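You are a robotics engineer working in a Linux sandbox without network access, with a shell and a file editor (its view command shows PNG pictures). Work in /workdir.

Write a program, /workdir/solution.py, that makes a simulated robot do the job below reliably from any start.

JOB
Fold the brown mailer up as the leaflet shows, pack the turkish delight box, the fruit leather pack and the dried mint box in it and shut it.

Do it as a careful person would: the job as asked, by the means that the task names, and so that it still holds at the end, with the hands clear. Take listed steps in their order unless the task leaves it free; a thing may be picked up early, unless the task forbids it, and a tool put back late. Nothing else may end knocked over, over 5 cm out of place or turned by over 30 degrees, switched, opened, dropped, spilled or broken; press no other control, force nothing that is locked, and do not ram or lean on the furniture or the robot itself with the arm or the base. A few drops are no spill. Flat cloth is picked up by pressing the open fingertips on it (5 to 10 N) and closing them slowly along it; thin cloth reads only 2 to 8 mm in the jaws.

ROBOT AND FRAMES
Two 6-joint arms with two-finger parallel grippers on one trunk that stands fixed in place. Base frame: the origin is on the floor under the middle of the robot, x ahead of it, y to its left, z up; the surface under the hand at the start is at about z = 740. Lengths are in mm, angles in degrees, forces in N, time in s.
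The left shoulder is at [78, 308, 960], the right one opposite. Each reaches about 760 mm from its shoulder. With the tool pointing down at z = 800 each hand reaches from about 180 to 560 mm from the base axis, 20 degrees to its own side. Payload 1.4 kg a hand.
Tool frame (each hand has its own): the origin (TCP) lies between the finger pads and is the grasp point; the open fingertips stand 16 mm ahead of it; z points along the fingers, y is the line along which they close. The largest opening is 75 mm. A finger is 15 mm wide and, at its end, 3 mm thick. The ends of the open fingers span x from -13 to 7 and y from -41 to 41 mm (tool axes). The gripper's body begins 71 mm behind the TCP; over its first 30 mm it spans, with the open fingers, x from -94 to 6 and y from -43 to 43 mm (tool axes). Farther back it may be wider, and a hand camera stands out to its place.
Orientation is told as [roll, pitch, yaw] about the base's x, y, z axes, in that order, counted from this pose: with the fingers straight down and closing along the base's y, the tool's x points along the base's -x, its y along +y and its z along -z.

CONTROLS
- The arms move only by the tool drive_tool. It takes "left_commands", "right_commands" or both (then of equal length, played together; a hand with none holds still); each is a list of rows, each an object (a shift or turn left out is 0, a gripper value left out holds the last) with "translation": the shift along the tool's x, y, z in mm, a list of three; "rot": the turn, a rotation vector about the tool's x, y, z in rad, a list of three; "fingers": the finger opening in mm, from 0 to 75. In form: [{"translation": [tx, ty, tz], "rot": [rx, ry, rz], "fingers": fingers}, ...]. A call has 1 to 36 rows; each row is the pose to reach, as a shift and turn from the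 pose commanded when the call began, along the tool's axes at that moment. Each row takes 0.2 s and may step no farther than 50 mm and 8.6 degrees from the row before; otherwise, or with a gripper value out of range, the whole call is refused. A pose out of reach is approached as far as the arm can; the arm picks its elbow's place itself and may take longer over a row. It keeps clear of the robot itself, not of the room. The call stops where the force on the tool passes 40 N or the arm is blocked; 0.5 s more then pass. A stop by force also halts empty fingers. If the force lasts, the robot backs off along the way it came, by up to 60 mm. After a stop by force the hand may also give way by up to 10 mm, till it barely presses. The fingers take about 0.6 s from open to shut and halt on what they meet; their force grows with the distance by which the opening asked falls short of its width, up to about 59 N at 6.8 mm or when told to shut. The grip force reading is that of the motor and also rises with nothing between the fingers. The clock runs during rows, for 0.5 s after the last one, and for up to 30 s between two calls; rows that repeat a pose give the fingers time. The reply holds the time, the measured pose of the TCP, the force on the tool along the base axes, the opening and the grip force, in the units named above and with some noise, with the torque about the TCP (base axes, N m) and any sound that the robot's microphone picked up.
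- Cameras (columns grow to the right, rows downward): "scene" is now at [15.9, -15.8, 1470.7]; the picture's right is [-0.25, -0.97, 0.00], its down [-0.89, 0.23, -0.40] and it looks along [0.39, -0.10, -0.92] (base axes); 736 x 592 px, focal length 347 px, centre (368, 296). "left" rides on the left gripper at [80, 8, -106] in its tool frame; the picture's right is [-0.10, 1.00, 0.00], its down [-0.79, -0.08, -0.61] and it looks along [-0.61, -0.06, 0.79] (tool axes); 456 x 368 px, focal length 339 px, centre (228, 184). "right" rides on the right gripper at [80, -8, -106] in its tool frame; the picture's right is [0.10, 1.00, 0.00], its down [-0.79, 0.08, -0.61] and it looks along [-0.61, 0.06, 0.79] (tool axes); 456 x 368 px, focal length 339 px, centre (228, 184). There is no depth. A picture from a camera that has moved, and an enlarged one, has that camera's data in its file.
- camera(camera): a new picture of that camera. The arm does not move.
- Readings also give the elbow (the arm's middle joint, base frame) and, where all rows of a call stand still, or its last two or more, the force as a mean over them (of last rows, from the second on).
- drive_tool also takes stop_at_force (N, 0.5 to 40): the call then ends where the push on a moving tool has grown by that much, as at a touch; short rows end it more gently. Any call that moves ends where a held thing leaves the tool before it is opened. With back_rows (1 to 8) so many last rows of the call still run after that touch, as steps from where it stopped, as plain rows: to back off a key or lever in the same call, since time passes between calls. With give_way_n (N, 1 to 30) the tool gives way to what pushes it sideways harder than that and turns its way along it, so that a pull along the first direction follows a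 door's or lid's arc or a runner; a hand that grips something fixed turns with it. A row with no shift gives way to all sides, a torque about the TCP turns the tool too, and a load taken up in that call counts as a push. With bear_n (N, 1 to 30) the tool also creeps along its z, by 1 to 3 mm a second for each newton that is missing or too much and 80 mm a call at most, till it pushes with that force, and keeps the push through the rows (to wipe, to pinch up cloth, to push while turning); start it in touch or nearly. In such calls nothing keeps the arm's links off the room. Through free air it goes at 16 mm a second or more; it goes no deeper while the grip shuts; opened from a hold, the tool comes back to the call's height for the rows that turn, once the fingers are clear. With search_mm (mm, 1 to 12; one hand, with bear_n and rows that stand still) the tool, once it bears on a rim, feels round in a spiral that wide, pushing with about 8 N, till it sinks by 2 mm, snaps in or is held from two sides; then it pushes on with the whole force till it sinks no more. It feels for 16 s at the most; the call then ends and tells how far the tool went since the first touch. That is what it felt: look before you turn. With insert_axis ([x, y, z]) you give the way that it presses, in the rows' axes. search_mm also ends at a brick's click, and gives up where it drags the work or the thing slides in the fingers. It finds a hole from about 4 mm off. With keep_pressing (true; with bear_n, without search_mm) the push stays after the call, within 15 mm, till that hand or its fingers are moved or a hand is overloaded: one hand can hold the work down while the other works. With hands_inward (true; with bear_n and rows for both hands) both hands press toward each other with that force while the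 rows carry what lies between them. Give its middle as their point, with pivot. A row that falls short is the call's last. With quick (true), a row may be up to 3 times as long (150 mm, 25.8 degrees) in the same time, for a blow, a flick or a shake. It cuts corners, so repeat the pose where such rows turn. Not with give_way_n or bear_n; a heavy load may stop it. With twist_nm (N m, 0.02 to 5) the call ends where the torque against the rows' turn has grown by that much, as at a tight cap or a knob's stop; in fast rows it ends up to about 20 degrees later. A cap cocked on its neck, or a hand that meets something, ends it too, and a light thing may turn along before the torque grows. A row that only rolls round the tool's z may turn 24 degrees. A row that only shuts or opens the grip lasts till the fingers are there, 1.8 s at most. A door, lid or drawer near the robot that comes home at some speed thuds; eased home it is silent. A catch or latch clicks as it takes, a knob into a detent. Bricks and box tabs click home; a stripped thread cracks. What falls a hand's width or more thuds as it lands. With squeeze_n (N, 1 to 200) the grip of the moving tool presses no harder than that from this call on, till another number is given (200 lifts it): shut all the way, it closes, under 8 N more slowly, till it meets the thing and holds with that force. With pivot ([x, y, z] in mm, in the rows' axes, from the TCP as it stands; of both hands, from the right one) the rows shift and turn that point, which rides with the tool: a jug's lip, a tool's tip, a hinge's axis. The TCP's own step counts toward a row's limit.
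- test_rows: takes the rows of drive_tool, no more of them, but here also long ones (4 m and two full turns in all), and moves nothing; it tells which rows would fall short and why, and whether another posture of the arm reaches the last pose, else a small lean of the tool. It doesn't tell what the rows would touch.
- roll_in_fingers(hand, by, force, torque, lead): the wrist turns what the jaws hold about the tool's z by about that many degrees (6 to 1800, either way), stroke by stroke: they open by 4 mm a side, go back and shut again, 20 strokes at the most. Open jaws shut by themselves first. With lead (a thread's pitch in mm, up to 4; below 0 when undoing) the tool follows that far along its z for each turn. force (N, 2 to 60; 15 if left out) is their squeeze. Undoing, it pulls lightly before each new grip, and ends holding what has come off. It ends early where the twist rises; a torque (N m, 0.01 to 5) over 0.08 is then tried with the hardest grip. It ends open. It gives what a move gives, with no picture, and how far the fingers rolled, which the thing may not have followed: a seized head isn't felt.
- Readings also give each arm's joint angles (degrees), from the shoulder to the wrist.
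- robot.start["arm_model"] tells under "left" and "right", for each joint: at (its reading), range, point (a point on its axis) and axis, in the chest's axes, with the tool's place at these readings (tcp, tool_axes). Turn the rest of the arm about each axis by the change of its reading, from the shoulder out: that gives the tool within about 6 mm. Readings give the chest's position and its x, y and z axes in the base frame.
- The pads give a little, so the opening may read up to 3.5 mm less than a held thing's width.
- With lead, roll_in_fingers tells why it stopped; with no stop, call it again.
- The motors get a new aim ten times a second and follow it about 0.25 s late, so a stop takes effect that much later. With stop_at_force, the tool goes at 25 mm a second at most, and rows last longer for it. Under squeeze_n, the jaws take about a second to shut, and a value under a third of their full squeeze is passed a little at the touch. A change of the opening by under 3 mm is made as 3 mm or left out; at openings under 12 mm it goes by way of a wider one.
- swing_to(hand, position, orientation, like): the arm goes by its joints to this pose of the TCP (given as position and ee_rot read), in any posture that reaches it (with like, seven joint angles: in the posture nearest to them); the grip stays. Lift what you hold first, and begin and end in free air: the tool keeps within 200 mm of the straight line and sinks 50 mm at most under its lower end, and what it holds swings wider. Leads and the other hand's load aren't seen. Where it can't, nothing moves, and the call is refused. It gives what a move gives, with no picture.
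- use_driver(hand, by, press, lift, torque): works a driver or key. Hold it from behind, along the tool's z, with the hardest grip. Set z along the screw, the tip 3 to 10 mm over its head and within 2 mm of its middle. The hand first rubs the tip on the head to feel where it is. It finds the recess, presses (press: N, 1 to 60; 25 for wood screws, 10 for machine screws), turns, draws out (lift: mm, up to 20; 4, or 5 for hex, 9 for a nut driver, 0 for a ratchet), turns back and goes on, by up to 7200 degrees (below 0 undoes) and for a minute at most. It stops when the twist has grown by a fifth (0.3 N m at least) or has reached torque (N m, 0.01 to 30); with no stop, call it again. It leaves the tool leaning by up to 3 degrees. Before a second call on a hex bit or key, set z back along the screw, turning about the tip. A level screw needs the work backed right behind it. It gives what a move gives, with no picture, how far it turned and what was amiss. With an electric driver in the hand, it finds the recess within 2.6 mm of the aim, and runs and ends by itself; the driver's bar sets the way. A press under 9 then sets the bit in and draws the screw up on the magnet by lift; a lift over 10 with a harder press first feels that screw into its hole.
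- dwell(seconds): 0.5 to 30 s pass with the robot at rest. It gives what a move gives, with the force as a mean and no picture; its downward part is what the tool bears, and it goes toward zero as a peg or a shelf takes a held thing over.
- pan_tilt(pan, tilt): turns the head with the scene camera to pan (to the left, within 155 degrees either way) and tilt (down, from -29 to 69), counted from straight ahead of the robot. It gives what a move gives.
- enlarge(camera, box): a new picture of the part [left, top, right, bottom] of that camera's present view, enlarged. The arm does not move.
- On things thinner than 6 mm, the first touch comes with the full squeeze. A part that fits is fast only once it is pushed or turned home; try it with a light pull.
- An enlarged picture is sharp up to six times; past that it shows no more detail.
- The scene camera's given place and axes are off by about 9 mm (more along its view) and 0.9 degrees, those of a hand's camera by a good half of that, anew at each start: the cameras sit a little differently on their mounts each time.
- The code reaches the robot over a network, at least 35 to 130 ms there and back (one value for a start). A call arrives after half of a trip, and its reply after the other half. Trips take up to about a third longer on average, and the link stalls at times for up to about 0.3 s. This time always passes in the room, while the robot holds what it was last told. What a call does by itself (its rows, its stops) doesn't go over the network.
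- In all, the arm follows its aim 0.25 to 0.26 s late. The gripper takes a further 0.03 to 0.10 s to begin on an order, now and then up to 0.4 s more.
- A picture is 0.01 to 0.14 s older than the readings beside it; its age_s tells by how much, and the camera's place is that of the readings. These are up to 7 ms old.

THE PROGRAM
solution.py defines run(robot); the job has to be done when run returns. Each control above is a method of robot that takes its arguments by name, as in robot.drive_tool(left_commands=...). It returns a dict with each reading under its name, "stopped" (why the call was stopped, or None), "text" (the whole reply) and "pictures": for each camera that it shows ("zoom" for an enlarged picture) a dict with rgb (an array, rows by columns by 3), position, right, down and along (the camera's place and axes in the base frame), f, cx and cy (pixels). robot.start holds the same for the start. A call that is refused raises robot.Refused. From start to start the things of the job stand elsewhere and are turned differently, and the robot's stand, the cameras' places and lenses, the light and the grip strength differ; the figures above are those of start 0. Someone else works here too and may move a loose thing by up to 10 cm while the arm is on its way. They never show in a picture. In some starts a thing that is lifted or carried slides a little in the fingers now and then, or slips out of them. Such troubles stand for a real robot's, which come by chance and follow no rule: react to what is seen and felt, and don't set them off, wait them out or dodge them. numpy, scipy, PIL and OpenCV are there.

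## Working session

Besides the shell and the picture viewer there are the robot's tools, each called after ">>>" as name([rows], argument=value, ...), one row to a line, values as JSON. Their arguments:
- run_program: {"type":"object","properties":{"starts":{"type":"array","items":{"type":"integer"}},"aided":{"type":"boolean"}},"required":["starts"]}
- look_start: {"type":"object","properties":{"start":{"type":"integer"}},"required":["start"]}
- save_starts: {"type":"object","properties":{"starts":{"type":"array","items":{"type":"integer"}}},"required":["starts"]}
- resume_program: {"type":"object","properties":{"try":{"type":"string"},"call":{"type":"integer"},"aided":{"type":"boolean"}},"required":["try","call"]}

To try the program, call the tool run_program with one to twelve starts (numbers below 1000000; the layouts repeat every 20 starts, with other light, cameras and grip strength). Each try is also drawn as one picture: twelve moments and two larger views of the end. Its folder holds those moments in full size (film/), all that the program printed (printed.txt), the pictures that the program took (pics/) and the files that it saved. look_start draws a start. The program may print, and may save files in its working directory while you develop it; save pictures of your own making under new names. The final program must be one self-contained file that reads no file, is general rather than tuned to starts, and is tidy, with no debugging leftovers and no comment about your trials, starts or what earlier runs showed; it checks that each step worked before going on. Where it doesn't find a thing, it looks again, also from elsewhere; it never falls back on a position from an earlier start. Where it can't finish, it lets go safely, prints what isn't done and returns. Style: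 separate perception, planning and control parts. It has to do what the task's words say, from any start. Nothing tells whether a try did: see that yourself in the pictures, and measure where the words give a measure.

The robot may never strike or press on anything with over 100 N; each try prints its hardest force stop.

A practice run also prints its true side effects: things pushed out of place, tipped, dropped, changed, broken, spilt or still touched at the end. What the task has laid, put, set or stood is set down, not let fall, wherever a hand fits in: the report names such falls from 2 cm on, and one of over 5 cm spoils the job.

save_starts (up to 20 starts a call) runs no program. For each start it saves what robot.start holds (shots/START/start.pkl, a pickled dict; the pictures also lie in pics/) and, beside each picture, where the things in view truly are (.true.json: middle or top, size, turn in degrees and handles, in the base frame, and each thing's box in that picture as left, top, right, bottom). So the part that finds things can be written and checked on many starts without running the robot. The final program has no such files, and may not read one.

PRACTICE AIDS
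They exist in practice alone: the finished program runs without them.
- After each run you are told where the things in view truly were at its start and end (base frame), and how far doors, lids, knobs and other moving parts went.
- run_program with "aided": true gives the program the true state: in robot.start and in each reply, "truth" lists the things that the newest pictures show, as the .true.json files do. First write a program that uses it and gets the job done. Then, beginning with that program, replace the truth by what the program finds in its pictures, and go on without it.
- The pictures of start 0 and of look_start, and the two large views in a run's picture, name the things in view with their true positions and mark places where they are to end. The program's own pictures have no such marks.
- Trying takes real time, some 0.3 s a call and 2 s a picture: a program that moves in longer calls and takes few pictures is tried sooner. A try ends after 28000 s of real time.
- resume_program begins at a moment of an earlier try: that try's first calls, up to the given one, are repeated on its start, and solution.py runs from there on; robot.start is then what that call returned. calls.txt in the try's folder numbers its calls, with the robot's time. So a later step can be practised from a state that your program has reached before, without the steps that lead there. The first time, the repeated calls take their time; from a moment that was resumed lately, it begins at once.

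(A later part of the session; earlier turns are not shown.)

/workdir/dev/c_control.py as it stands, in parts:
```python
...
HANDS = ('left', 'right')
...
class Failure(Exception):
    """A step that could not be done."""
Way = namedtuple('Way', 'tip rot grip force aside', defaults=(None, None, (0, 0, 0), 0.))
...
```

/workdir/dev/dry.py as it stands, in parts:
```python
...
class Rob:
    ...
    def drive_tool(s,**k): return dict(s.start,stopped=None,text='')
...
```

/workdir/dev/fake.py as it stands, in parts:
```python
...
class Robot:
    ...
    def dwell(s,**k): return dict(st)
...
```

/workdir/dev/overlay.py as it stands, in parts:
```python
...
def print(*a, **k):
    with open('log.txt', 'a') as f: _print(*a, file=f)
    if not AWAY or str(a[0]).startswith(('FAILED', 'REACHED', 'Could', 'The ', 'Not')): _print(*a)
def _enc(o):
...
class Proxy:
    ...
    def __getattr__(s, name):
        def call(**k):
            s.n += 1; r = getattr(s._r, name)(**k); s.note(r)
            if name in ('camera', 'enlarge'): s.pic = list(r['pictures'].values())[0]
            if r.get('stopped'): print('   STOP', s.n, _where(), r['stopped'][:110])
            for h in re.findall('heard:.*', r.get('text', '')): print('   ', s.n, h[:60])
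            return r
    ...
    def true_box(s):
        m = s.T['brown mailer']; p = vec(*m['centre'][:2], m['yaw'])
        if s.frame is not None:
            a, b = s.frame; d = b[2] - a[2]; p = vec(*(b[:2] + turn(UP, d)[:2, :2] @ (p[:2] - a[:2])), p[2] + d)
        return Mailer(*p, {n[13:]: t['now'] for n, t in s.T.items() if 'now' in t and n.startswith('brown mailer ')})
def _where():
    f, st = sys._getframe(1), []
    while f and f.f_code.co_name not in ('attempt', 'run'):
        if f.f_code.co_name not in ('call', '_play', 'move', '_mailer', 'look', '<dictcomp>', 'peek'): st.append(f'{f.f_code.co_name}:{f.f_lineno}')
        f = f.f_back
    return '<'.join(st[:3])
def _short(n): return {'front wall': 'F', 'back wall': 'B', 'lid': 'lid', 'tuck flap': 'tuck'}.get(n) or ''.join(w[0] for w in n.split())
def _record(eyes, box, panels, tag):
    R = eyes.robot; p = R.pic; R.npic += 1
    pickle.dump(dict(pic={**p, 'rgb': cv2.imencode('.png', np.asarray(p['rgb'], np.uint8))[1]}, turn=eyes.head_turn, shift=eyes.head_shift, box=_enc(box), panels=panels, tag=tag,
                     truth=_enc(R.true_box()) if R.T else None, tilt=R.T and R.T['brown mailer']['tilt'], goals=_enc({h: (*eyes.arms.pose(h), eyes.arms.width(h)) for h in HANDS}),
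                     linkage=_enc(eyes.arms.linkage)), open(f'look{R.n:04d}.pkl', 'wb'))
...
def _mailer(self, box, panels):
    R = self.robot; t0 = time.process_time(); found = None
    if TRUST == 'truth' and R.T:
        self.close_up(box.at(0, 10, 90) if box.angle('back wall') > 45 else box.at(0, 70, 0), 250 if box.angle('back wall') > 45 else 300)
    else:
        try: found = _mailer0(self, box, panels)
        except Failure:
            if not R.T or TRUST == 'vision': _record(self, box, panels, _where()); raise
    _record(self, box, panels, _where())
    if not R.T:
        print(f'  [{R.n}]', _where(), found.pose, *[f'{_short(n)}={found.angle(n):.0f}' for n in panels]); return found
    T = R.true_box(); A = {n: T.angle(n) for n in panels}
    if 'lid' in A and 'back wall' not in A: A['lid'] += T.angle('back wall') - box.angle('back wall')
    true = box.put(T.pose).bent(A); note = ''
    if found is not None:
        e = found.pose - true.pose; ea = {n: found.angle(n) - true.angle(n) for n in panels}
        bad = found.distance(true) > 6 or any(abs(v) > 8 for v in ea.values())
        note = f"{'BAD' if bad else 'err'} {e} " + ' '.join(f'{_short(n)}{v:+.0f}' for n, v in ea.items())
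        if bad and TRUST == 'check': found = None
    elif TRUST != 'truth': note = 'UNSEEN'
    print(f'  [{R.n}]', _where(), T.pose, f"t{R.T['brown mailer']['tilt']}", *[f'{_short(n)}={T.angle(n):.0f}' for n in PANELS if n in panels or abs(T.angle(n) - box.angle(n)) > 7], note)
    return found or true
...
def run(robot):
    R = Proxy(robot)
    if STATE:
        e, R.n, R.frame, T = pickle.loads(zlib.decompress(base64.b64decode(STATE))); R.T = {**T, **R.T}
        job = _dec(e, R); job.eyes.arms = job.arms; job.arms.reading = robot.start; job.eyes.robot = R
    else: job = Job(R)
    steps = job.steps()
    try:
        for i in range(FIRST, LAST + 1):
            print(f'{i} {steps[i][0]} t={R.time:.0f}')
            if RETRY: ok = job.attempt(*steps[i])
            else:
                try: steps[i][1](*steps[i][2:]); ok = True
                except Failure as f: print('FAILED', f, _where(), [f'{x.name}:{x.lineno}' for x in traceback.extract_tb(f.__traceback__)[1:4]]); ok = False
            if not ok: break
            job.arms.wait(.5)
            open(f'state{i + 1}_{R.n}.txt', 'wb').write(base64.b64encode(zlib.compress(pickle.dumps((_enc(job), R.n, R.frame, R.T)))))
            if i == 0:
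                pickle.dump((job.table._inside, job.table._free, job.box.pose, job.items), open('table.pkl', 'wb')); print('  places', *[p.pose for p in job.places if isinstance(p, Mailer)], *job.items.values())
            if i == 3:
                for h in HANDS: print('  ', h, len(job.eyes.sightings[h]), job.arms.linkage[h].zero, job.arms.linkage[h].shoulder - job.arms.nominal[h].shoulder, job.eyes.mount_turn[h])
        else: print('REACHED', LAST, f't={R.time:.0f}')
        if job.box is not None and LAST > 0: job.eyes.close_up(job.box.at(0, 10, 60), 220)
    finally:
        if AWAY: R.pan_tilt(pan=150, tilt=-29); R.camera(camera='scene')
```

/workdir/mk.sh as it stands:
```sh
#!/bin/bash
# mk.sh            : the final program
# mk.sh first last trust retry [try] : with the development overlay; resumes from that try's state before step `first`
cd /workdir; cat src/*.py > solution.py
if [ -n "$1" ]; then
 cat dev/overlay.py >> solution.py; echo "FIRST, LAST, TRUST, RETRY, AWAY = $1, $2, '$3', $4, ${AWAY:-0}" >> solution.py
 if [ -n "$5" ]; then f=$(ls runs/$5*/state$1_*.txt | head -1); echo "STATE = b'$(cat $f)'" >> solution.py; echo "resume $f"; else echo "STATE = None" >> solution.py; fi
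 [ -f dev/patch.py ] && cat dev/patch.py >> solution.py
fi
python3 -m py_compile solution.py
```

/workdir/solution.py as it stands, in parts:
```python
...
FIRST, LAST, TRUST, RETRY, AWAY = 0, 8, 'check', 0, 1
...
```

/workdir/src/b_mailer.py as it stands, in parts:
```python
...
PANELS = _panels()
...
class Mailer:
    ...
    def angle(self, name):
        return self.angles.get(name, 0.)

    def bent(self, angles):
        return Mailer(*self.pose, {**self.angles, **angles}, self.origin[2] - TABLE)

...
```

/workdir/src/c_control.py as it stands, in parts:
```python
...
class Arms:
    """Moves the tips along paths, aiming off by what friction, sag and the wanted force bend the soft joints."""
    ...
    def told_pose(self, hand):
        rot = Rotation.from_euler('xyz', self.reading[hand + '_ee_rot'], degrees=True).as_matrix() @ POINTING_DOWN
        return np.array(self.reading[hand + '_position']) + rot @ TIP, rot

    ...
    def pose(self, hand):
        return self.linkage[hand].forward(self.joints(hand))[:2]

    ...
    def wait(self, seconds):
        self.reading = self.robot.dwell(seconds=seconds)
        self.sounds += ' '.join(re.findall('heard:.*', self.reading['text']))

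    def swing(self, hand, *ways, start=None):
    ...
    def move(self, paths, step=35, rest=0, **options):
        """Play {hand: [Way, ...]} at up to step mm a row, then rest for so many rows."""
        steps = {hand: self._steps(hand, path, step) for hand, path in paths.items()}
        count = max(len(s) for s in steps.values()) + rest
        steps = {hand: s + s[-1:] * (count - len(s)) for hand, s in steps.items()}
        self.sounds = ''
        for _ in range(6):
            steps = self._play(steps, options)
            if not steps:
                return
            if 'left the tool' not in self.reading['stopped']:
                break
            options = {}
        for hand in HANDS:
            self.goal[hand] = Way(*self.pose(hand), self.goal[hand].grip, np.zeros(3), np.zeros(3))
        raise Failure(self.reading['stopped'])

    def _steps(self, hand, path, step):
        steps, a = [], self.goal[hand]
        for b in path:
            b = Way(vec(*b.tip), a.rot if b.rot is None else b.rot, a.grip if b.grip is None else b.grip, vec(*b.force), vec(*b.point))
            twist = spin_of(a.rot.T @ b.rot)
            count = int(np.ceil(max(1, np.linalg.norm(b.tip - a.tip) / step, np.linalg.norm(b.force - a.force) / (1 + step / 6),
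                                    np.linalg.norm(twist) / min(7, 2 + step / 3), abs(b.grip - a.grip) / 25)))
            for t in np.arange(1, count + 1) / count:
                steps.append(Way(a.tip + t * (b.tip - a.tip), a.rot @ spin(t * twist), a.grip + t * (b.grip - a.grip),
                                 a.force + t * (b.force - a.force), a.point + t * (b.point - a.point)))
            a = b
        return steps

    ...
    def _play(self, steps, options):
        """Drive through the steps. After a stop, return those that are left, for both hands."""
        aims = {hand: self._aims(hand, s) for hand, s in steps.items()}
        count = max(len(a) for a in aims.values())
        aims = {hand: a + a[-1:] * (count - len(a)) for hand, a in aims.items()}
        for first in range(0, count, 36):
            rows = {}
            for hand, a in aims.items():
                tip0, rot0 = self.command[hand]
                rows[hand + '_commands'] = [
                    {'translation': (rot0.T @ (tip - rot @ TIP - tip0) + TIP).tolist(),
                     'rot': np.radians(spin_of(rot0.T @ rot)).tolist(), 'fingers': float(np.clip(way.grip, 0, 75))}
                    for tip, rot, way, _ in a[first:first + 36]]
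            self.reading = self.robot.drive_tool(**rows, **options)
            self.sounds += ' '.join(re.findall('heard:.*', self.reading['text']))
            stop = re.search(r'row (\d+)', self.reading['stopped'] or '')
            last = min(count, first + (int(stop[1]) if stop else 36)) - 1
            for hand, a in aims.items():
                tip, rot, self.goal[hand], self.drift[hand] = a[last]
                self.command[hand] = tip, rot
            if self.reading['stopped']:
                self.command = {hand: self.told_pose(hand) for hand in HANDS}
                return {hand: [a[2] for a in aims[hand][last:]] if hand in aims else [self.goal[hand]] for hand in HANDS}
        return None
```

>>> resume_program(try="runs/094_start14", call=79, aided=true)

```text
start 14: the program ran to its end; ended at 197 s after 55 calls; force stops 0; side effects: none; picture: runs/095_start14/film.png
truly, at the start (base frame, mm): brown mailer middle [281.0, -52.0, 741.0], turned -116.0 degrees; turkish delight box middle [480.0, 289.0, 751.0], turned 172.0 degrees; brown mailer inside top [284.0, -54.0, 743.0], turned -116.0 degrees; fruit leather pack middle [480.0, 106.0, 749.0], turned -180.0 degrees; dried mint box middle [213.0, 181.0, 749.0], turned -116.0 degrees; brown mailer front wall middle [201.0, -13.0, 741.0], turned to 0.0 degrees (shut 90.0, open 0.0); brown mailer back wall middle [361.0, -91.0, 741.0], turned to -0.0 degrees (shut 90.0, open 0.0); brown mailer right outer wall middle [225.0, -165.0, 741.0], turned to -0.0 degrees (shut 90.0, open 0.0); brown mailer left outer wall middle [336.0, 61.0, 741.0], turned to -0.0 degrees (shut 90.0, open 0.0); brown mailer left front ear middle [253.0, 90.0, 741.0], turned to -0.0 degrees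 (shut 90.0, open 0.0); brown mailer right back ear middle [309.0, -194.0, 741.0], turned to 0.0 degrees (shut 90.0, open 0.0); brown mailer left back ear middle [410.0, 13.0, 741.0], turned to 0.0 degrees (shut 90.0, open 0.0); brown mailer right wall top middle [210.0, -197.0, 741.0], turned to 0.0 degrees (shut 90.0, open 0.0); brown mailer left wall top middle [352.0, 93.0, 741.0], turned to 0.0 degrees (shut 90.0, open 0.0); brown mailer lid middle [439.0, -130.0, 741.0], turned to -0.0 degrees (shut 90.0, open 0.0); brown mailer right inner wall middle [194.0, -229.0, 741.0], turned to 0.0 degrees (shut 90.0, open 0.0)
truly, at the end (base frame, mm): brown mailer middle [369.0, 135.0, 741.0], turned -109.0 degrees; turkish delight box middle [317.0, 481.0, 751.0], turned 179.0 degrees; brown mailer inside top [372.0, 134.0, 743.0], turned -109.0 degrees; fruit leather pack middle [518.0, 463.0, 749.0], turned 89.0 degrees; dried mint box middle [419.0, 463.0, 749.0], turned -91.0 degrees; brown mailer left front ear middle [324.0, 273.0, 742.0], turned to 0.0 degrees (shut 90.0, open 0.0); brown mailer left wall top middle [422.0, 288.0, 742.0], turned to -0.1 degrees (shut 90.0, open 0.0); brown mailer left outer wall middle [410.0, 254.0, 742.0], turned to 0.0 degrees (shut 90.0, open 0.0); brown mailer left inner wall middle [433.0, 321.0, 742.0], turned to 0.1 degrees (shut 90.0, open 0.0); brown mailer front wall middle [285.0, 164.0, 742.0], turned to 0.0 degrees (shut 90.0, open 0.0); brown mailer left back ear middle [489.0, 215.0, 742.0], turned to 0.0 degrees (shut 90.0, open 0.0); brown mailer back wall middle [453.0, 106.0, 741.0], turned to -0.0 degrees (shut 90.0, open 0.0); mailer leaflet middle [715.0, -148.0, 873.0], turned -100.0 degrees; brown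 mailer right front ear middle [248.0, 55.0, 742.0], turned to 0.0 degrees (shut 90.0, open 0.0); brown mailer left lid wing middle [570.0, 177.0, 742.0], turned to 0.0 degrees (shut 90.0, open 0.0); brown mailer right lid wing middle [500.0, -23.0, 742.0], turned to 0.0 degrees (shut 90.0, open 0.0)
truly, parts that move: brown mailer front wall turns from 90 (shut) to 0 (open) degrees: 0 at the start, 0 to 0.1 on the way, 0 at the end; brown mailer back wall turns from 90 (shut) to 0 (open) degrees: -0 at the start, -0 to -0 on the way, -0 at the end; brown mailer right outer wall turns from 90 (shut) to 0 (open) degrees: -0 at the start, -0 to -0 on the way, 0 at the end; brown mailer left outer wall turns from 90 (shut) to 0 (open) degrees: -0 at the start, -0 to -0 on the way, 0 at the end; brown mailer left front ear turns from 90 (shut) to 0 (open) degrees: -0 at the start, -0 to -0 on the way, 0 at the end; brown mailer right back ear turns from 90 (shut) to 0 (open) degrees: 0 at the start, 0 to 0 on the way, 0 at the end; brown mailer left back ear turns from 90 (shut) to 0 (open) degrees: 0 at the start, 0 to 0 on the way, 0 at the end; brown mailer right wall top turns from 90 (shut) to 0 (open) degrees: 0 at the start, -0.1 to 0.1 on the way, 0.1 at the end
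ft hand out of reach, approached as far as the arm can: row 1 (row 1: the arm would meet the robot's body; short by 10.0 mm and 0.0 degrees)", "left joints allow a turn about the tool's z of: [0.0, -20.0]", "right joints allow a turn about the tool's z of: [130.0, -110.0]"]
122 22 180.4 None ["left hand out of reach, approached as far as the arm can: row 2 (row 2: the arm would meet the robot's body; short by 15.0 mm and 2.0 degrees)", "left joints allow a turn about the tool's z of: [0.0, -20.0]", "right joints allow a turn about the tool's z of: [130.0, -110.0]"]
123 8 181.1 None ["left hand out of reach, approached as far as the arm can: row 1 (row 1: the arm would meet the robot's body; short by 4.0 mm and 1.0 degrees)", "left joints allow a turn about the tool's z of: [0.0, -20.0]", "right joints allow a turn about the tool's z of: [130.0, -110.0]"]
124 19 185.5 None ["left joints allow a turn about the tool's z of: [130.0, -120.0]", "right joints allow a turn about the tool's z of: [130.0, -110.0]"]
128 19 190.9 None ["left hand out of reach, approached as far as the arm can: row 12 (row 12: the arm would meet the robot's body; short by 6.0 mm and 1.0 degrees)", "left joints allow a turn about the tool's z of: [110.0, -110.0]", "right joints allow a turn about the tool's z of: [130.0, -110.0]"]
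  [129] slide_blank:1478 [ 364.5  133.7 -109.1] t0 
130 9 191.8 None ["left hand out of reach, approached as far as the arm can: row 1 (row 1: the arm would meet the robot's body; short by 10.0 mm and 0.0 degrees)", "left joints allow a turn about the tool's z of: [110.0, -120.0]", "right joints allow a turn about the tool's z of: [130.0, -110.0]"]
131 22 192.7 None ["left hand out of reach, approached as far as the arm can: row 1 (row 1: the arm would meet the robot's body; short by 18.0 mm and 2.0 degrees)", "left joints allow a turn about the tool's z of: [110.0, -120.0]", "right joints allow a turn about the tool's z of: [130.0, -110.0]"]
132 8 194.9 None ["left joints allow a turn about the tool's z of: [120.0, -120.0]", "right joints allow a turn about the tool's z of: [130.0, -110.0]"]
133 17 196.9 None ['right hand out of reach, approached as far as the arm can: row 7 (row 7: joint 4 at its end (1 is at the shoulder); short by 10.0 mm and 1.0 degrees)', "left joints allow a turn about the tool's z of: [130.0, -120.0]", "right joints allow a turn about the tool's z of: [130.0, -100.0]"]
FAILED the blank does not follow the fingers  ['slide_blank:1484']
```

```bash
cd /workdir; grep -v '^  \[' runs/095_start14/log.txt | sed 's/"[a-z]* joints allow[^"]*",*//g' | cut -c1-230 | head -16; grep -n -i "reach\|short" dev/c_control.py | head
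```

```text
2 slide the blank within reach t=121
83 17 127.8 None [ ]
85 9 130.3 None [ ]
86 34 135.5 None ["left hand out of reach, approached as far as the arm can: row 23 (row 23: the arm would meet the robot's body; short by 9.0 mm and 2.0 degrees)",  ]
87 8 137.6 None [ ]
88 23 142.9 None [ ]
92 20 149.8 None [ ]
94 9 151.7 None ["left hand out of reach, approached as far as the arm can: row 6 (row 6: the arm would meet the robot's body; short by 7.0 mm and 1.0 degrees)",  ]
95 19 154.7 None ["left hand out of reach, approached as far as the arm can: row 12 (row 12: the arm would meet the robot's body; short by 4.0 mm and 1.0 degrees)",  ]
96 8 155.4 None ["left hand out of reach, approached as far as the arm can: row 1 (row 1: the arm would meet the robot's body; short by 3.0 mm and 1.0 degrees)",  ]
97 19 156.4 None ["left hand out of reach, approached as far as the arm can: row 2 (row 2: the arm would meet the robot's body; short by 23.0 mm and 2.0 degrees)",  ]
101 20 160.0 None ["left hand out of reach, approached as far as the arm can: row 2 (row 2: the arm would meet the robot's body; short by 8.0 mm and 1.0 degrees)",  ]
103 9 161.0 None ["left hand out of reach, approached as far as the arm can: row 1 (row 1: the arm would meet the robot's body; short by 10.0 mm and 0.0 degrees)",  ]
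104 22 162.0 None ["left hand out of reach, approached as far as the arm can: row 2 (row 2: the arm would meet the robot's body; short by 16.0 mm and 2.0 degrees)",  ]
105 8 163.3 None ["left hand out of reach, approached as far as the arm can: row 4 (row 4: the arm would meet the robot's body; short by 9.0 mm and 1.0 degrees)",  ]
106 19 164.6 None ["left hand out of reach, approached as far as the arm can: row 1 (row 1: the arm would meet the robot's body; short by 25.0 mm and 3.0 degrees)",  ]
69:    """Joint angles that put the fingertips at tip, or None out of reach."""
121:def reachable(hand, tip, rot, margin=4):
122:    """The orientation, leaned outward or inward as little as the arm needs to reach tip."""
128:    raise Failure('a place is out of reach of the %s hand: %s' % (hand, np.round(tip)))
180:            q0, q1 = (inverse(hand, w.tip, reachable(hand, w.tip, w.rot)) for w in (a, b))
202:        before = inverse(hand, last.tip, reachable(hand, last.tip, last.rot, 0 if joint_margin(hand, last.tip, last.rot) < 0 else 4))
205:            q = inverse(hand, way.tip, reachable(hand, way.tip, way.rot))
```

```bash
cd /workdir; python3 - <<'E'
p='/workdir/src/c_control.py'; s=open(p).read()
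a=s.index("        self.sounds = ''\n        for _ in range(6):"); b=s.index("    def _steps(")
s=s[:a]+'''        self.sounds = ''
        for _ in range(6):
            steps, why = self._play(steps, options)
            if not steps:
                return
            if 'left the tool' not in why and 'out of reach' not in why:
                break
            options = {}
        for hand in HANDS:
            self.goal[hand] = Way(*self.pose(hand), self.goal[hand].grip, np.zeros(3), np.zeros(3))
        raise Failure(why)

'''+s[b:]
a=s.index("            self.reading = self.robot.drive_tool(**rows"); 
s=s[:a]+'''            self._take(self.robot.drive_tool(**rows, **options))
            short = re.findall(r'((left|right) hand out of reach.*)', self.reading['text'])
            why = self.reading['stopped'] or ' '.join(line for line, _ in short)
            last = min([count - first, 36] + [int(row) for row in re.findall(r'row (\\d+)', why)]) + first - 1
            for hand, a in aims.items():
                tip, rot, self.goal[hand], self.drift[hand] = a[last]
                self.command[hand] = tip, rot
            if self.reading['stopped']:
                self.command = {hand: self.told_pose(hand) for hand in HANDS}
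            else:
                for _, hand in short:
                    self._stay(hand)
            if why:
                rest = slice(min(last + 1, count - 1), None)
                return {hand: [a[2] for a in aims[hand][rest]] if hand in aims else [self.goal[hand]] for hand in HANDS}, why
        return None, None

    def _stay(self, hand):
        """Make the measured pose the commanded one, when that is no longer known."""
        self.command[hand] = self.told_pose(hand)
        try:
            self._take(self.robot.swing_to(hand=hand, position=list(self.reading[hand + '_position']),
                                           orientation=list(self.reading[hand + '_ee_rot']), like=list(self.reading[hand + '_joint angles'])))
        except self.robot.Refused:
            pass

    def _take(self, reading):
        self.reading = reading
        self.sounds += ' '.join(re.findall('heard:.*', reading['text']))
'''
s=s.replace("""        self.reading = self.robot.dwell(seconds=seconds)
        self.sounds += ' '.join(re.findall('heard:.*', self.reading['text']))
""","""        self._take(self.robot.dwell(seconds=seconds))
""")
open(p,'w').write(s)
p='/workdir/dev/overlay.py'; s=open(p).read()
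s=s.replace("            for h in re.findall('heard","            for h in re.findall('(?:left|right) hand out of reach.*', r.get('text', '')): print('   SHORT', s.n, _where(), h[:5], h[58:150])\n            for h in re.findall('heard")
s=s.replace("""    T = R.true_box(); A = {n: T.angle(n) for n in panels}
""","""    T = R.true_box(); stale = [n for n in PANELS if 'brown mailer ' + n not in R.new]
    T = T.bent({n: (found or box).angle(n) for n in stale}); A = {n: T.angle(n) for n in panels}
""")
s=s.replace("f'{_short(n)}={T.angle(n):.0f}' for n in PANELS","f'{_short(n)}={T.angle(n):.0f}' + '?' * (n in stale) for n in PANELS")
s=s.replace("truth=_enc(R.true_box()) if R.T else None,","truth=_enc(R.true_box()) if R.T else None, fresh=[n[13:] for n in R.new],")
s=s.replace("        if AWAY: R.pan_tilt(pan=150, tilt=-29); R.camera(camera='scene')\n","        pass\n")
open(p,'w').write(s)
E
cat > dev/patch.py <<'E'
_stay0 = Arms._stay
def _stay(self, hand):
    a = self.told_pose(hand)[0]; t = self.reading['time_s']; _stay0(self, hand); print('  stay', hand, a, self.told_pose(hand)[0] - a, self.reading['time_s'] - t, self.reading['text'][:0])
Arms._stay = _stay
E
AWAY=1 ./mk.sh 2 2 truth 0 094_start14
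```

```text
resume runs/094_start14/state2_79.txt
```

>>> resume_program(try="runs/094_start14", call=79, aided=true)

```text
start 14: the program ran to its end; ended at 192 s after 36 calls; force stops 0; side effects: none; picture: runs/096_start14/film.png
truly, at the start (base frame, mm): brown mailer middle [281.0, -52.0, 741.0], turned -116.0 degrees; turkish delight box middle [480.0, 289.0, 751.0], turned 172.0 degrees; brown mailer inside top [284.0, -54.0, 743.0], turned -116.0 degrees; fruit leather pack middle [480.0, 106.0, 749.0], turned -180.0 degrees; dried mint box middle [213.0, 181.0, 749.0], turned -116.0 degrees; brown mailer front wall middle [201.0, -13.0, 741.0], turned to 0.0 degrees (shut 90.0, open 0.0); brown mailer back wall middle [361.0, -91.0, 741.0], turned to -0.0 degrees (shut 90.0, open 0.0); brown mailer right outer wall middle [225.0, -165.0, 741.0], turned to -0.0 degrees (shut 90.0, open 0.0); brown mailer left outer wall middle [336.0, 61.0, 741.0], turned to -0.0 degrees (shut 90.0, open 0.0); brown mailer left front ear middle [253.0, 90.0, 741.0], turned to -0.0 degrees (shut 90.0, open 0.0); brown mailer right back ear middle [309.0, -194.0, 741.0], turned to 0.0 degrees (shut 90.0, open 0.0); brown mailer left back ear middle [410.0, 13.0, 741.0], turned to 0.0 degrees (shut 90.0, open 0.0); brown mailer right wall top middle [210.0, -197.0, 741.0], turned to 0.0 degrees (shut 90.0, open 0.0); brown mailer left wall top middle [352.0, 93.0, 741.0], turned to 0.0 degrees (shut 90.0, open 0.0); brown mailer lid middle [439.0, -130.0, 741.0], turned to -0.0 degrees (shut 90.0, open 0.0); brown mailer right inner wall middle [194.0, -229.0, 741.0], turned to 0.0 degrees (shut 90.0, open 0.0)
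truly, at the end (base frame, mm): brown mailer middle [360.0, 143.0, 742.0], turned -95.0 degrees; turkish delight box middle [317.0, 481.0, 751.0], turned 179.0 degrees; brown mailer inside top [364.0, 143.0, 743.0], turned -95.0 degrees; fruit leather pack middle [518.0, 463.0, 749.0], turned 89.0 degrees; dried mint box middle [419.0, 463.0, 749.0], turned -91.0 degrees; brown mailer left inner wall middle [376.0, 340.0, 742.0], turned to 0.1 degrees (shut 90.0, open 0.0); brown mailer left wall top middle [373.0, 304.0, 742.0], turned to 0.1 degrees (shut 90.0, open 0.0); brown mailer left front ear middle [282.0, 265.0, 742.0], turned to 0.0 degrees (shut 90.0, open 0.0); brown mailer left outer wall middle [370.0, 269.0, 742.0], turned to -0.0 degrees (shut 90.0, open 0.0); brown mailer left back ear middle [456.0, 251.0, 742.0], turned to 0.0 degrees (shut 90.0, open 0.0); brown mailer front wall middle [271.0, 150.0, 742.0], turned to 0.1 degrees (shut 90.0, open 0.0)
truly, parts that move: brown mailer front wall turns from 90 (shut) to 0 (open) degrees: 0 at the start, 0 to 0.1 on the way, 0.1 at the end; brown mailer back wall turns from 90 (shut) to 0 (open) degrees: -0 at the start, -0 to -0 on the way, -0 at the end; brown mailer right outer wall turns from 90 (shut) to 0 (open) degrees: -0 at the start, -0 to -0 on the way, 0 at the end; brown mailer left outer wall turns from 90 (shut) to 0 (open) degrees: -0 at the start, -0 to -0 on the way, -0 at the end; brown mailer left front ear turns from 90 (shut) to 0 (open) degrees: -0 at the start, -0 to -0 on the way, 0 at the end; brown mailer right back ear turns from 90 (shut) to 0 (open) degrees: 0 at the start, 0 to 0.1 on the way, 0.1 at the end; brown mailer left back ear turns from 90 (shut) to 0 (open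) degrees: 0 at the start, 0 to 0 on the way, 0 at the end; brown mailer right wall top turns from 90 (shut) to 0 (open) degrees: 0 at the start, 0 to 0.2 on the way, 0.2 at the end
REACHED 2 t=192
```

```bash
cd /workdir; cut -c1-200 $(ls -d runs/* | tail -1)/log.txt | head -30
```

```text
2 slide the blank within reach t=121
  [84] slide_blank:1494 [ 281.2  -55.2 -118.1] t0 
   SHORT 86 slide_blank:1496 left  row 23 (row 23: the arm would meet the robot's body; short by 9.0 mm and 2.0 degrees)
  stay left [276.7 330.6 740. ] [-0.4 -0.4 -0.1] 0.6999999999999886 
   SHORT 88 slide_blank:1496 left  row 1 (row 1: the arm would meet the robot's body; short by 13.0 mm and 3.0 degrees)
  stay left [274.4 334.9 739.9] [ 0.1 -0.3 -0. ] 0.8000000000000114 
  [97] slide_blank:1494 [ 344.4   94.7 -110.1] t0 
  [106] slide_blank:1494 [352.5 130.7 -97.1] t0 
REACHED 2 t=192
```

```bash
cd /workdir; ls; wc -l src/*; cat mk.sh; cat dev/patch.py
```

```text
__pycache__
dev
mk.sh
pics
runs
shots
solution.py
src
start0
tmp
z.sh
   85 src/a_geometry.py
  101 src/b_mailer.py
  228 src/c_control.py
  467 src/d_perception.py
  295 src/e_planning.py
  620 src/f_job.py
 1796 total
#!/bin/bash
# mk.sh            : the final program
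# mk.sh first last trust retry [try] : with the development overlay; resumes from that try's state before step `first`
cd /workdir; cat src/*.py > solution.py
if [ -n "$1" ]; then
 cat dev/overlay.py >> solution.py; echo "FIRST, LAST, TRUST, RETRY, AWAY = $1, $2, '$3', $4, ${AWAY:-0}" >> solution.py
 if [ -n "$5" ]; then f=$(ls runs/$5*/state$1_*.txt | head -1); echo "STATE = b'$(cat $f)'" >> solution.py; echo "resume $f"; else echo "STATE = None" >> solution.py; fi
 [ -f dev/patch.py ] && cat dev/patch.py >> solution.py
fi
python3 -m py_compile solution.py
_stay0 = Arms._stay
def _stay(self, hand):
    a = self.told_pose(hand)[0]; t = self.reading['time_s']; _stay0(self, hand); print('  stay', hand, a, self.told_pose(hand)[0] - a, self.reading['time_s'] - t, self.reading['text'][:0])
Arms._stay = _stay
```

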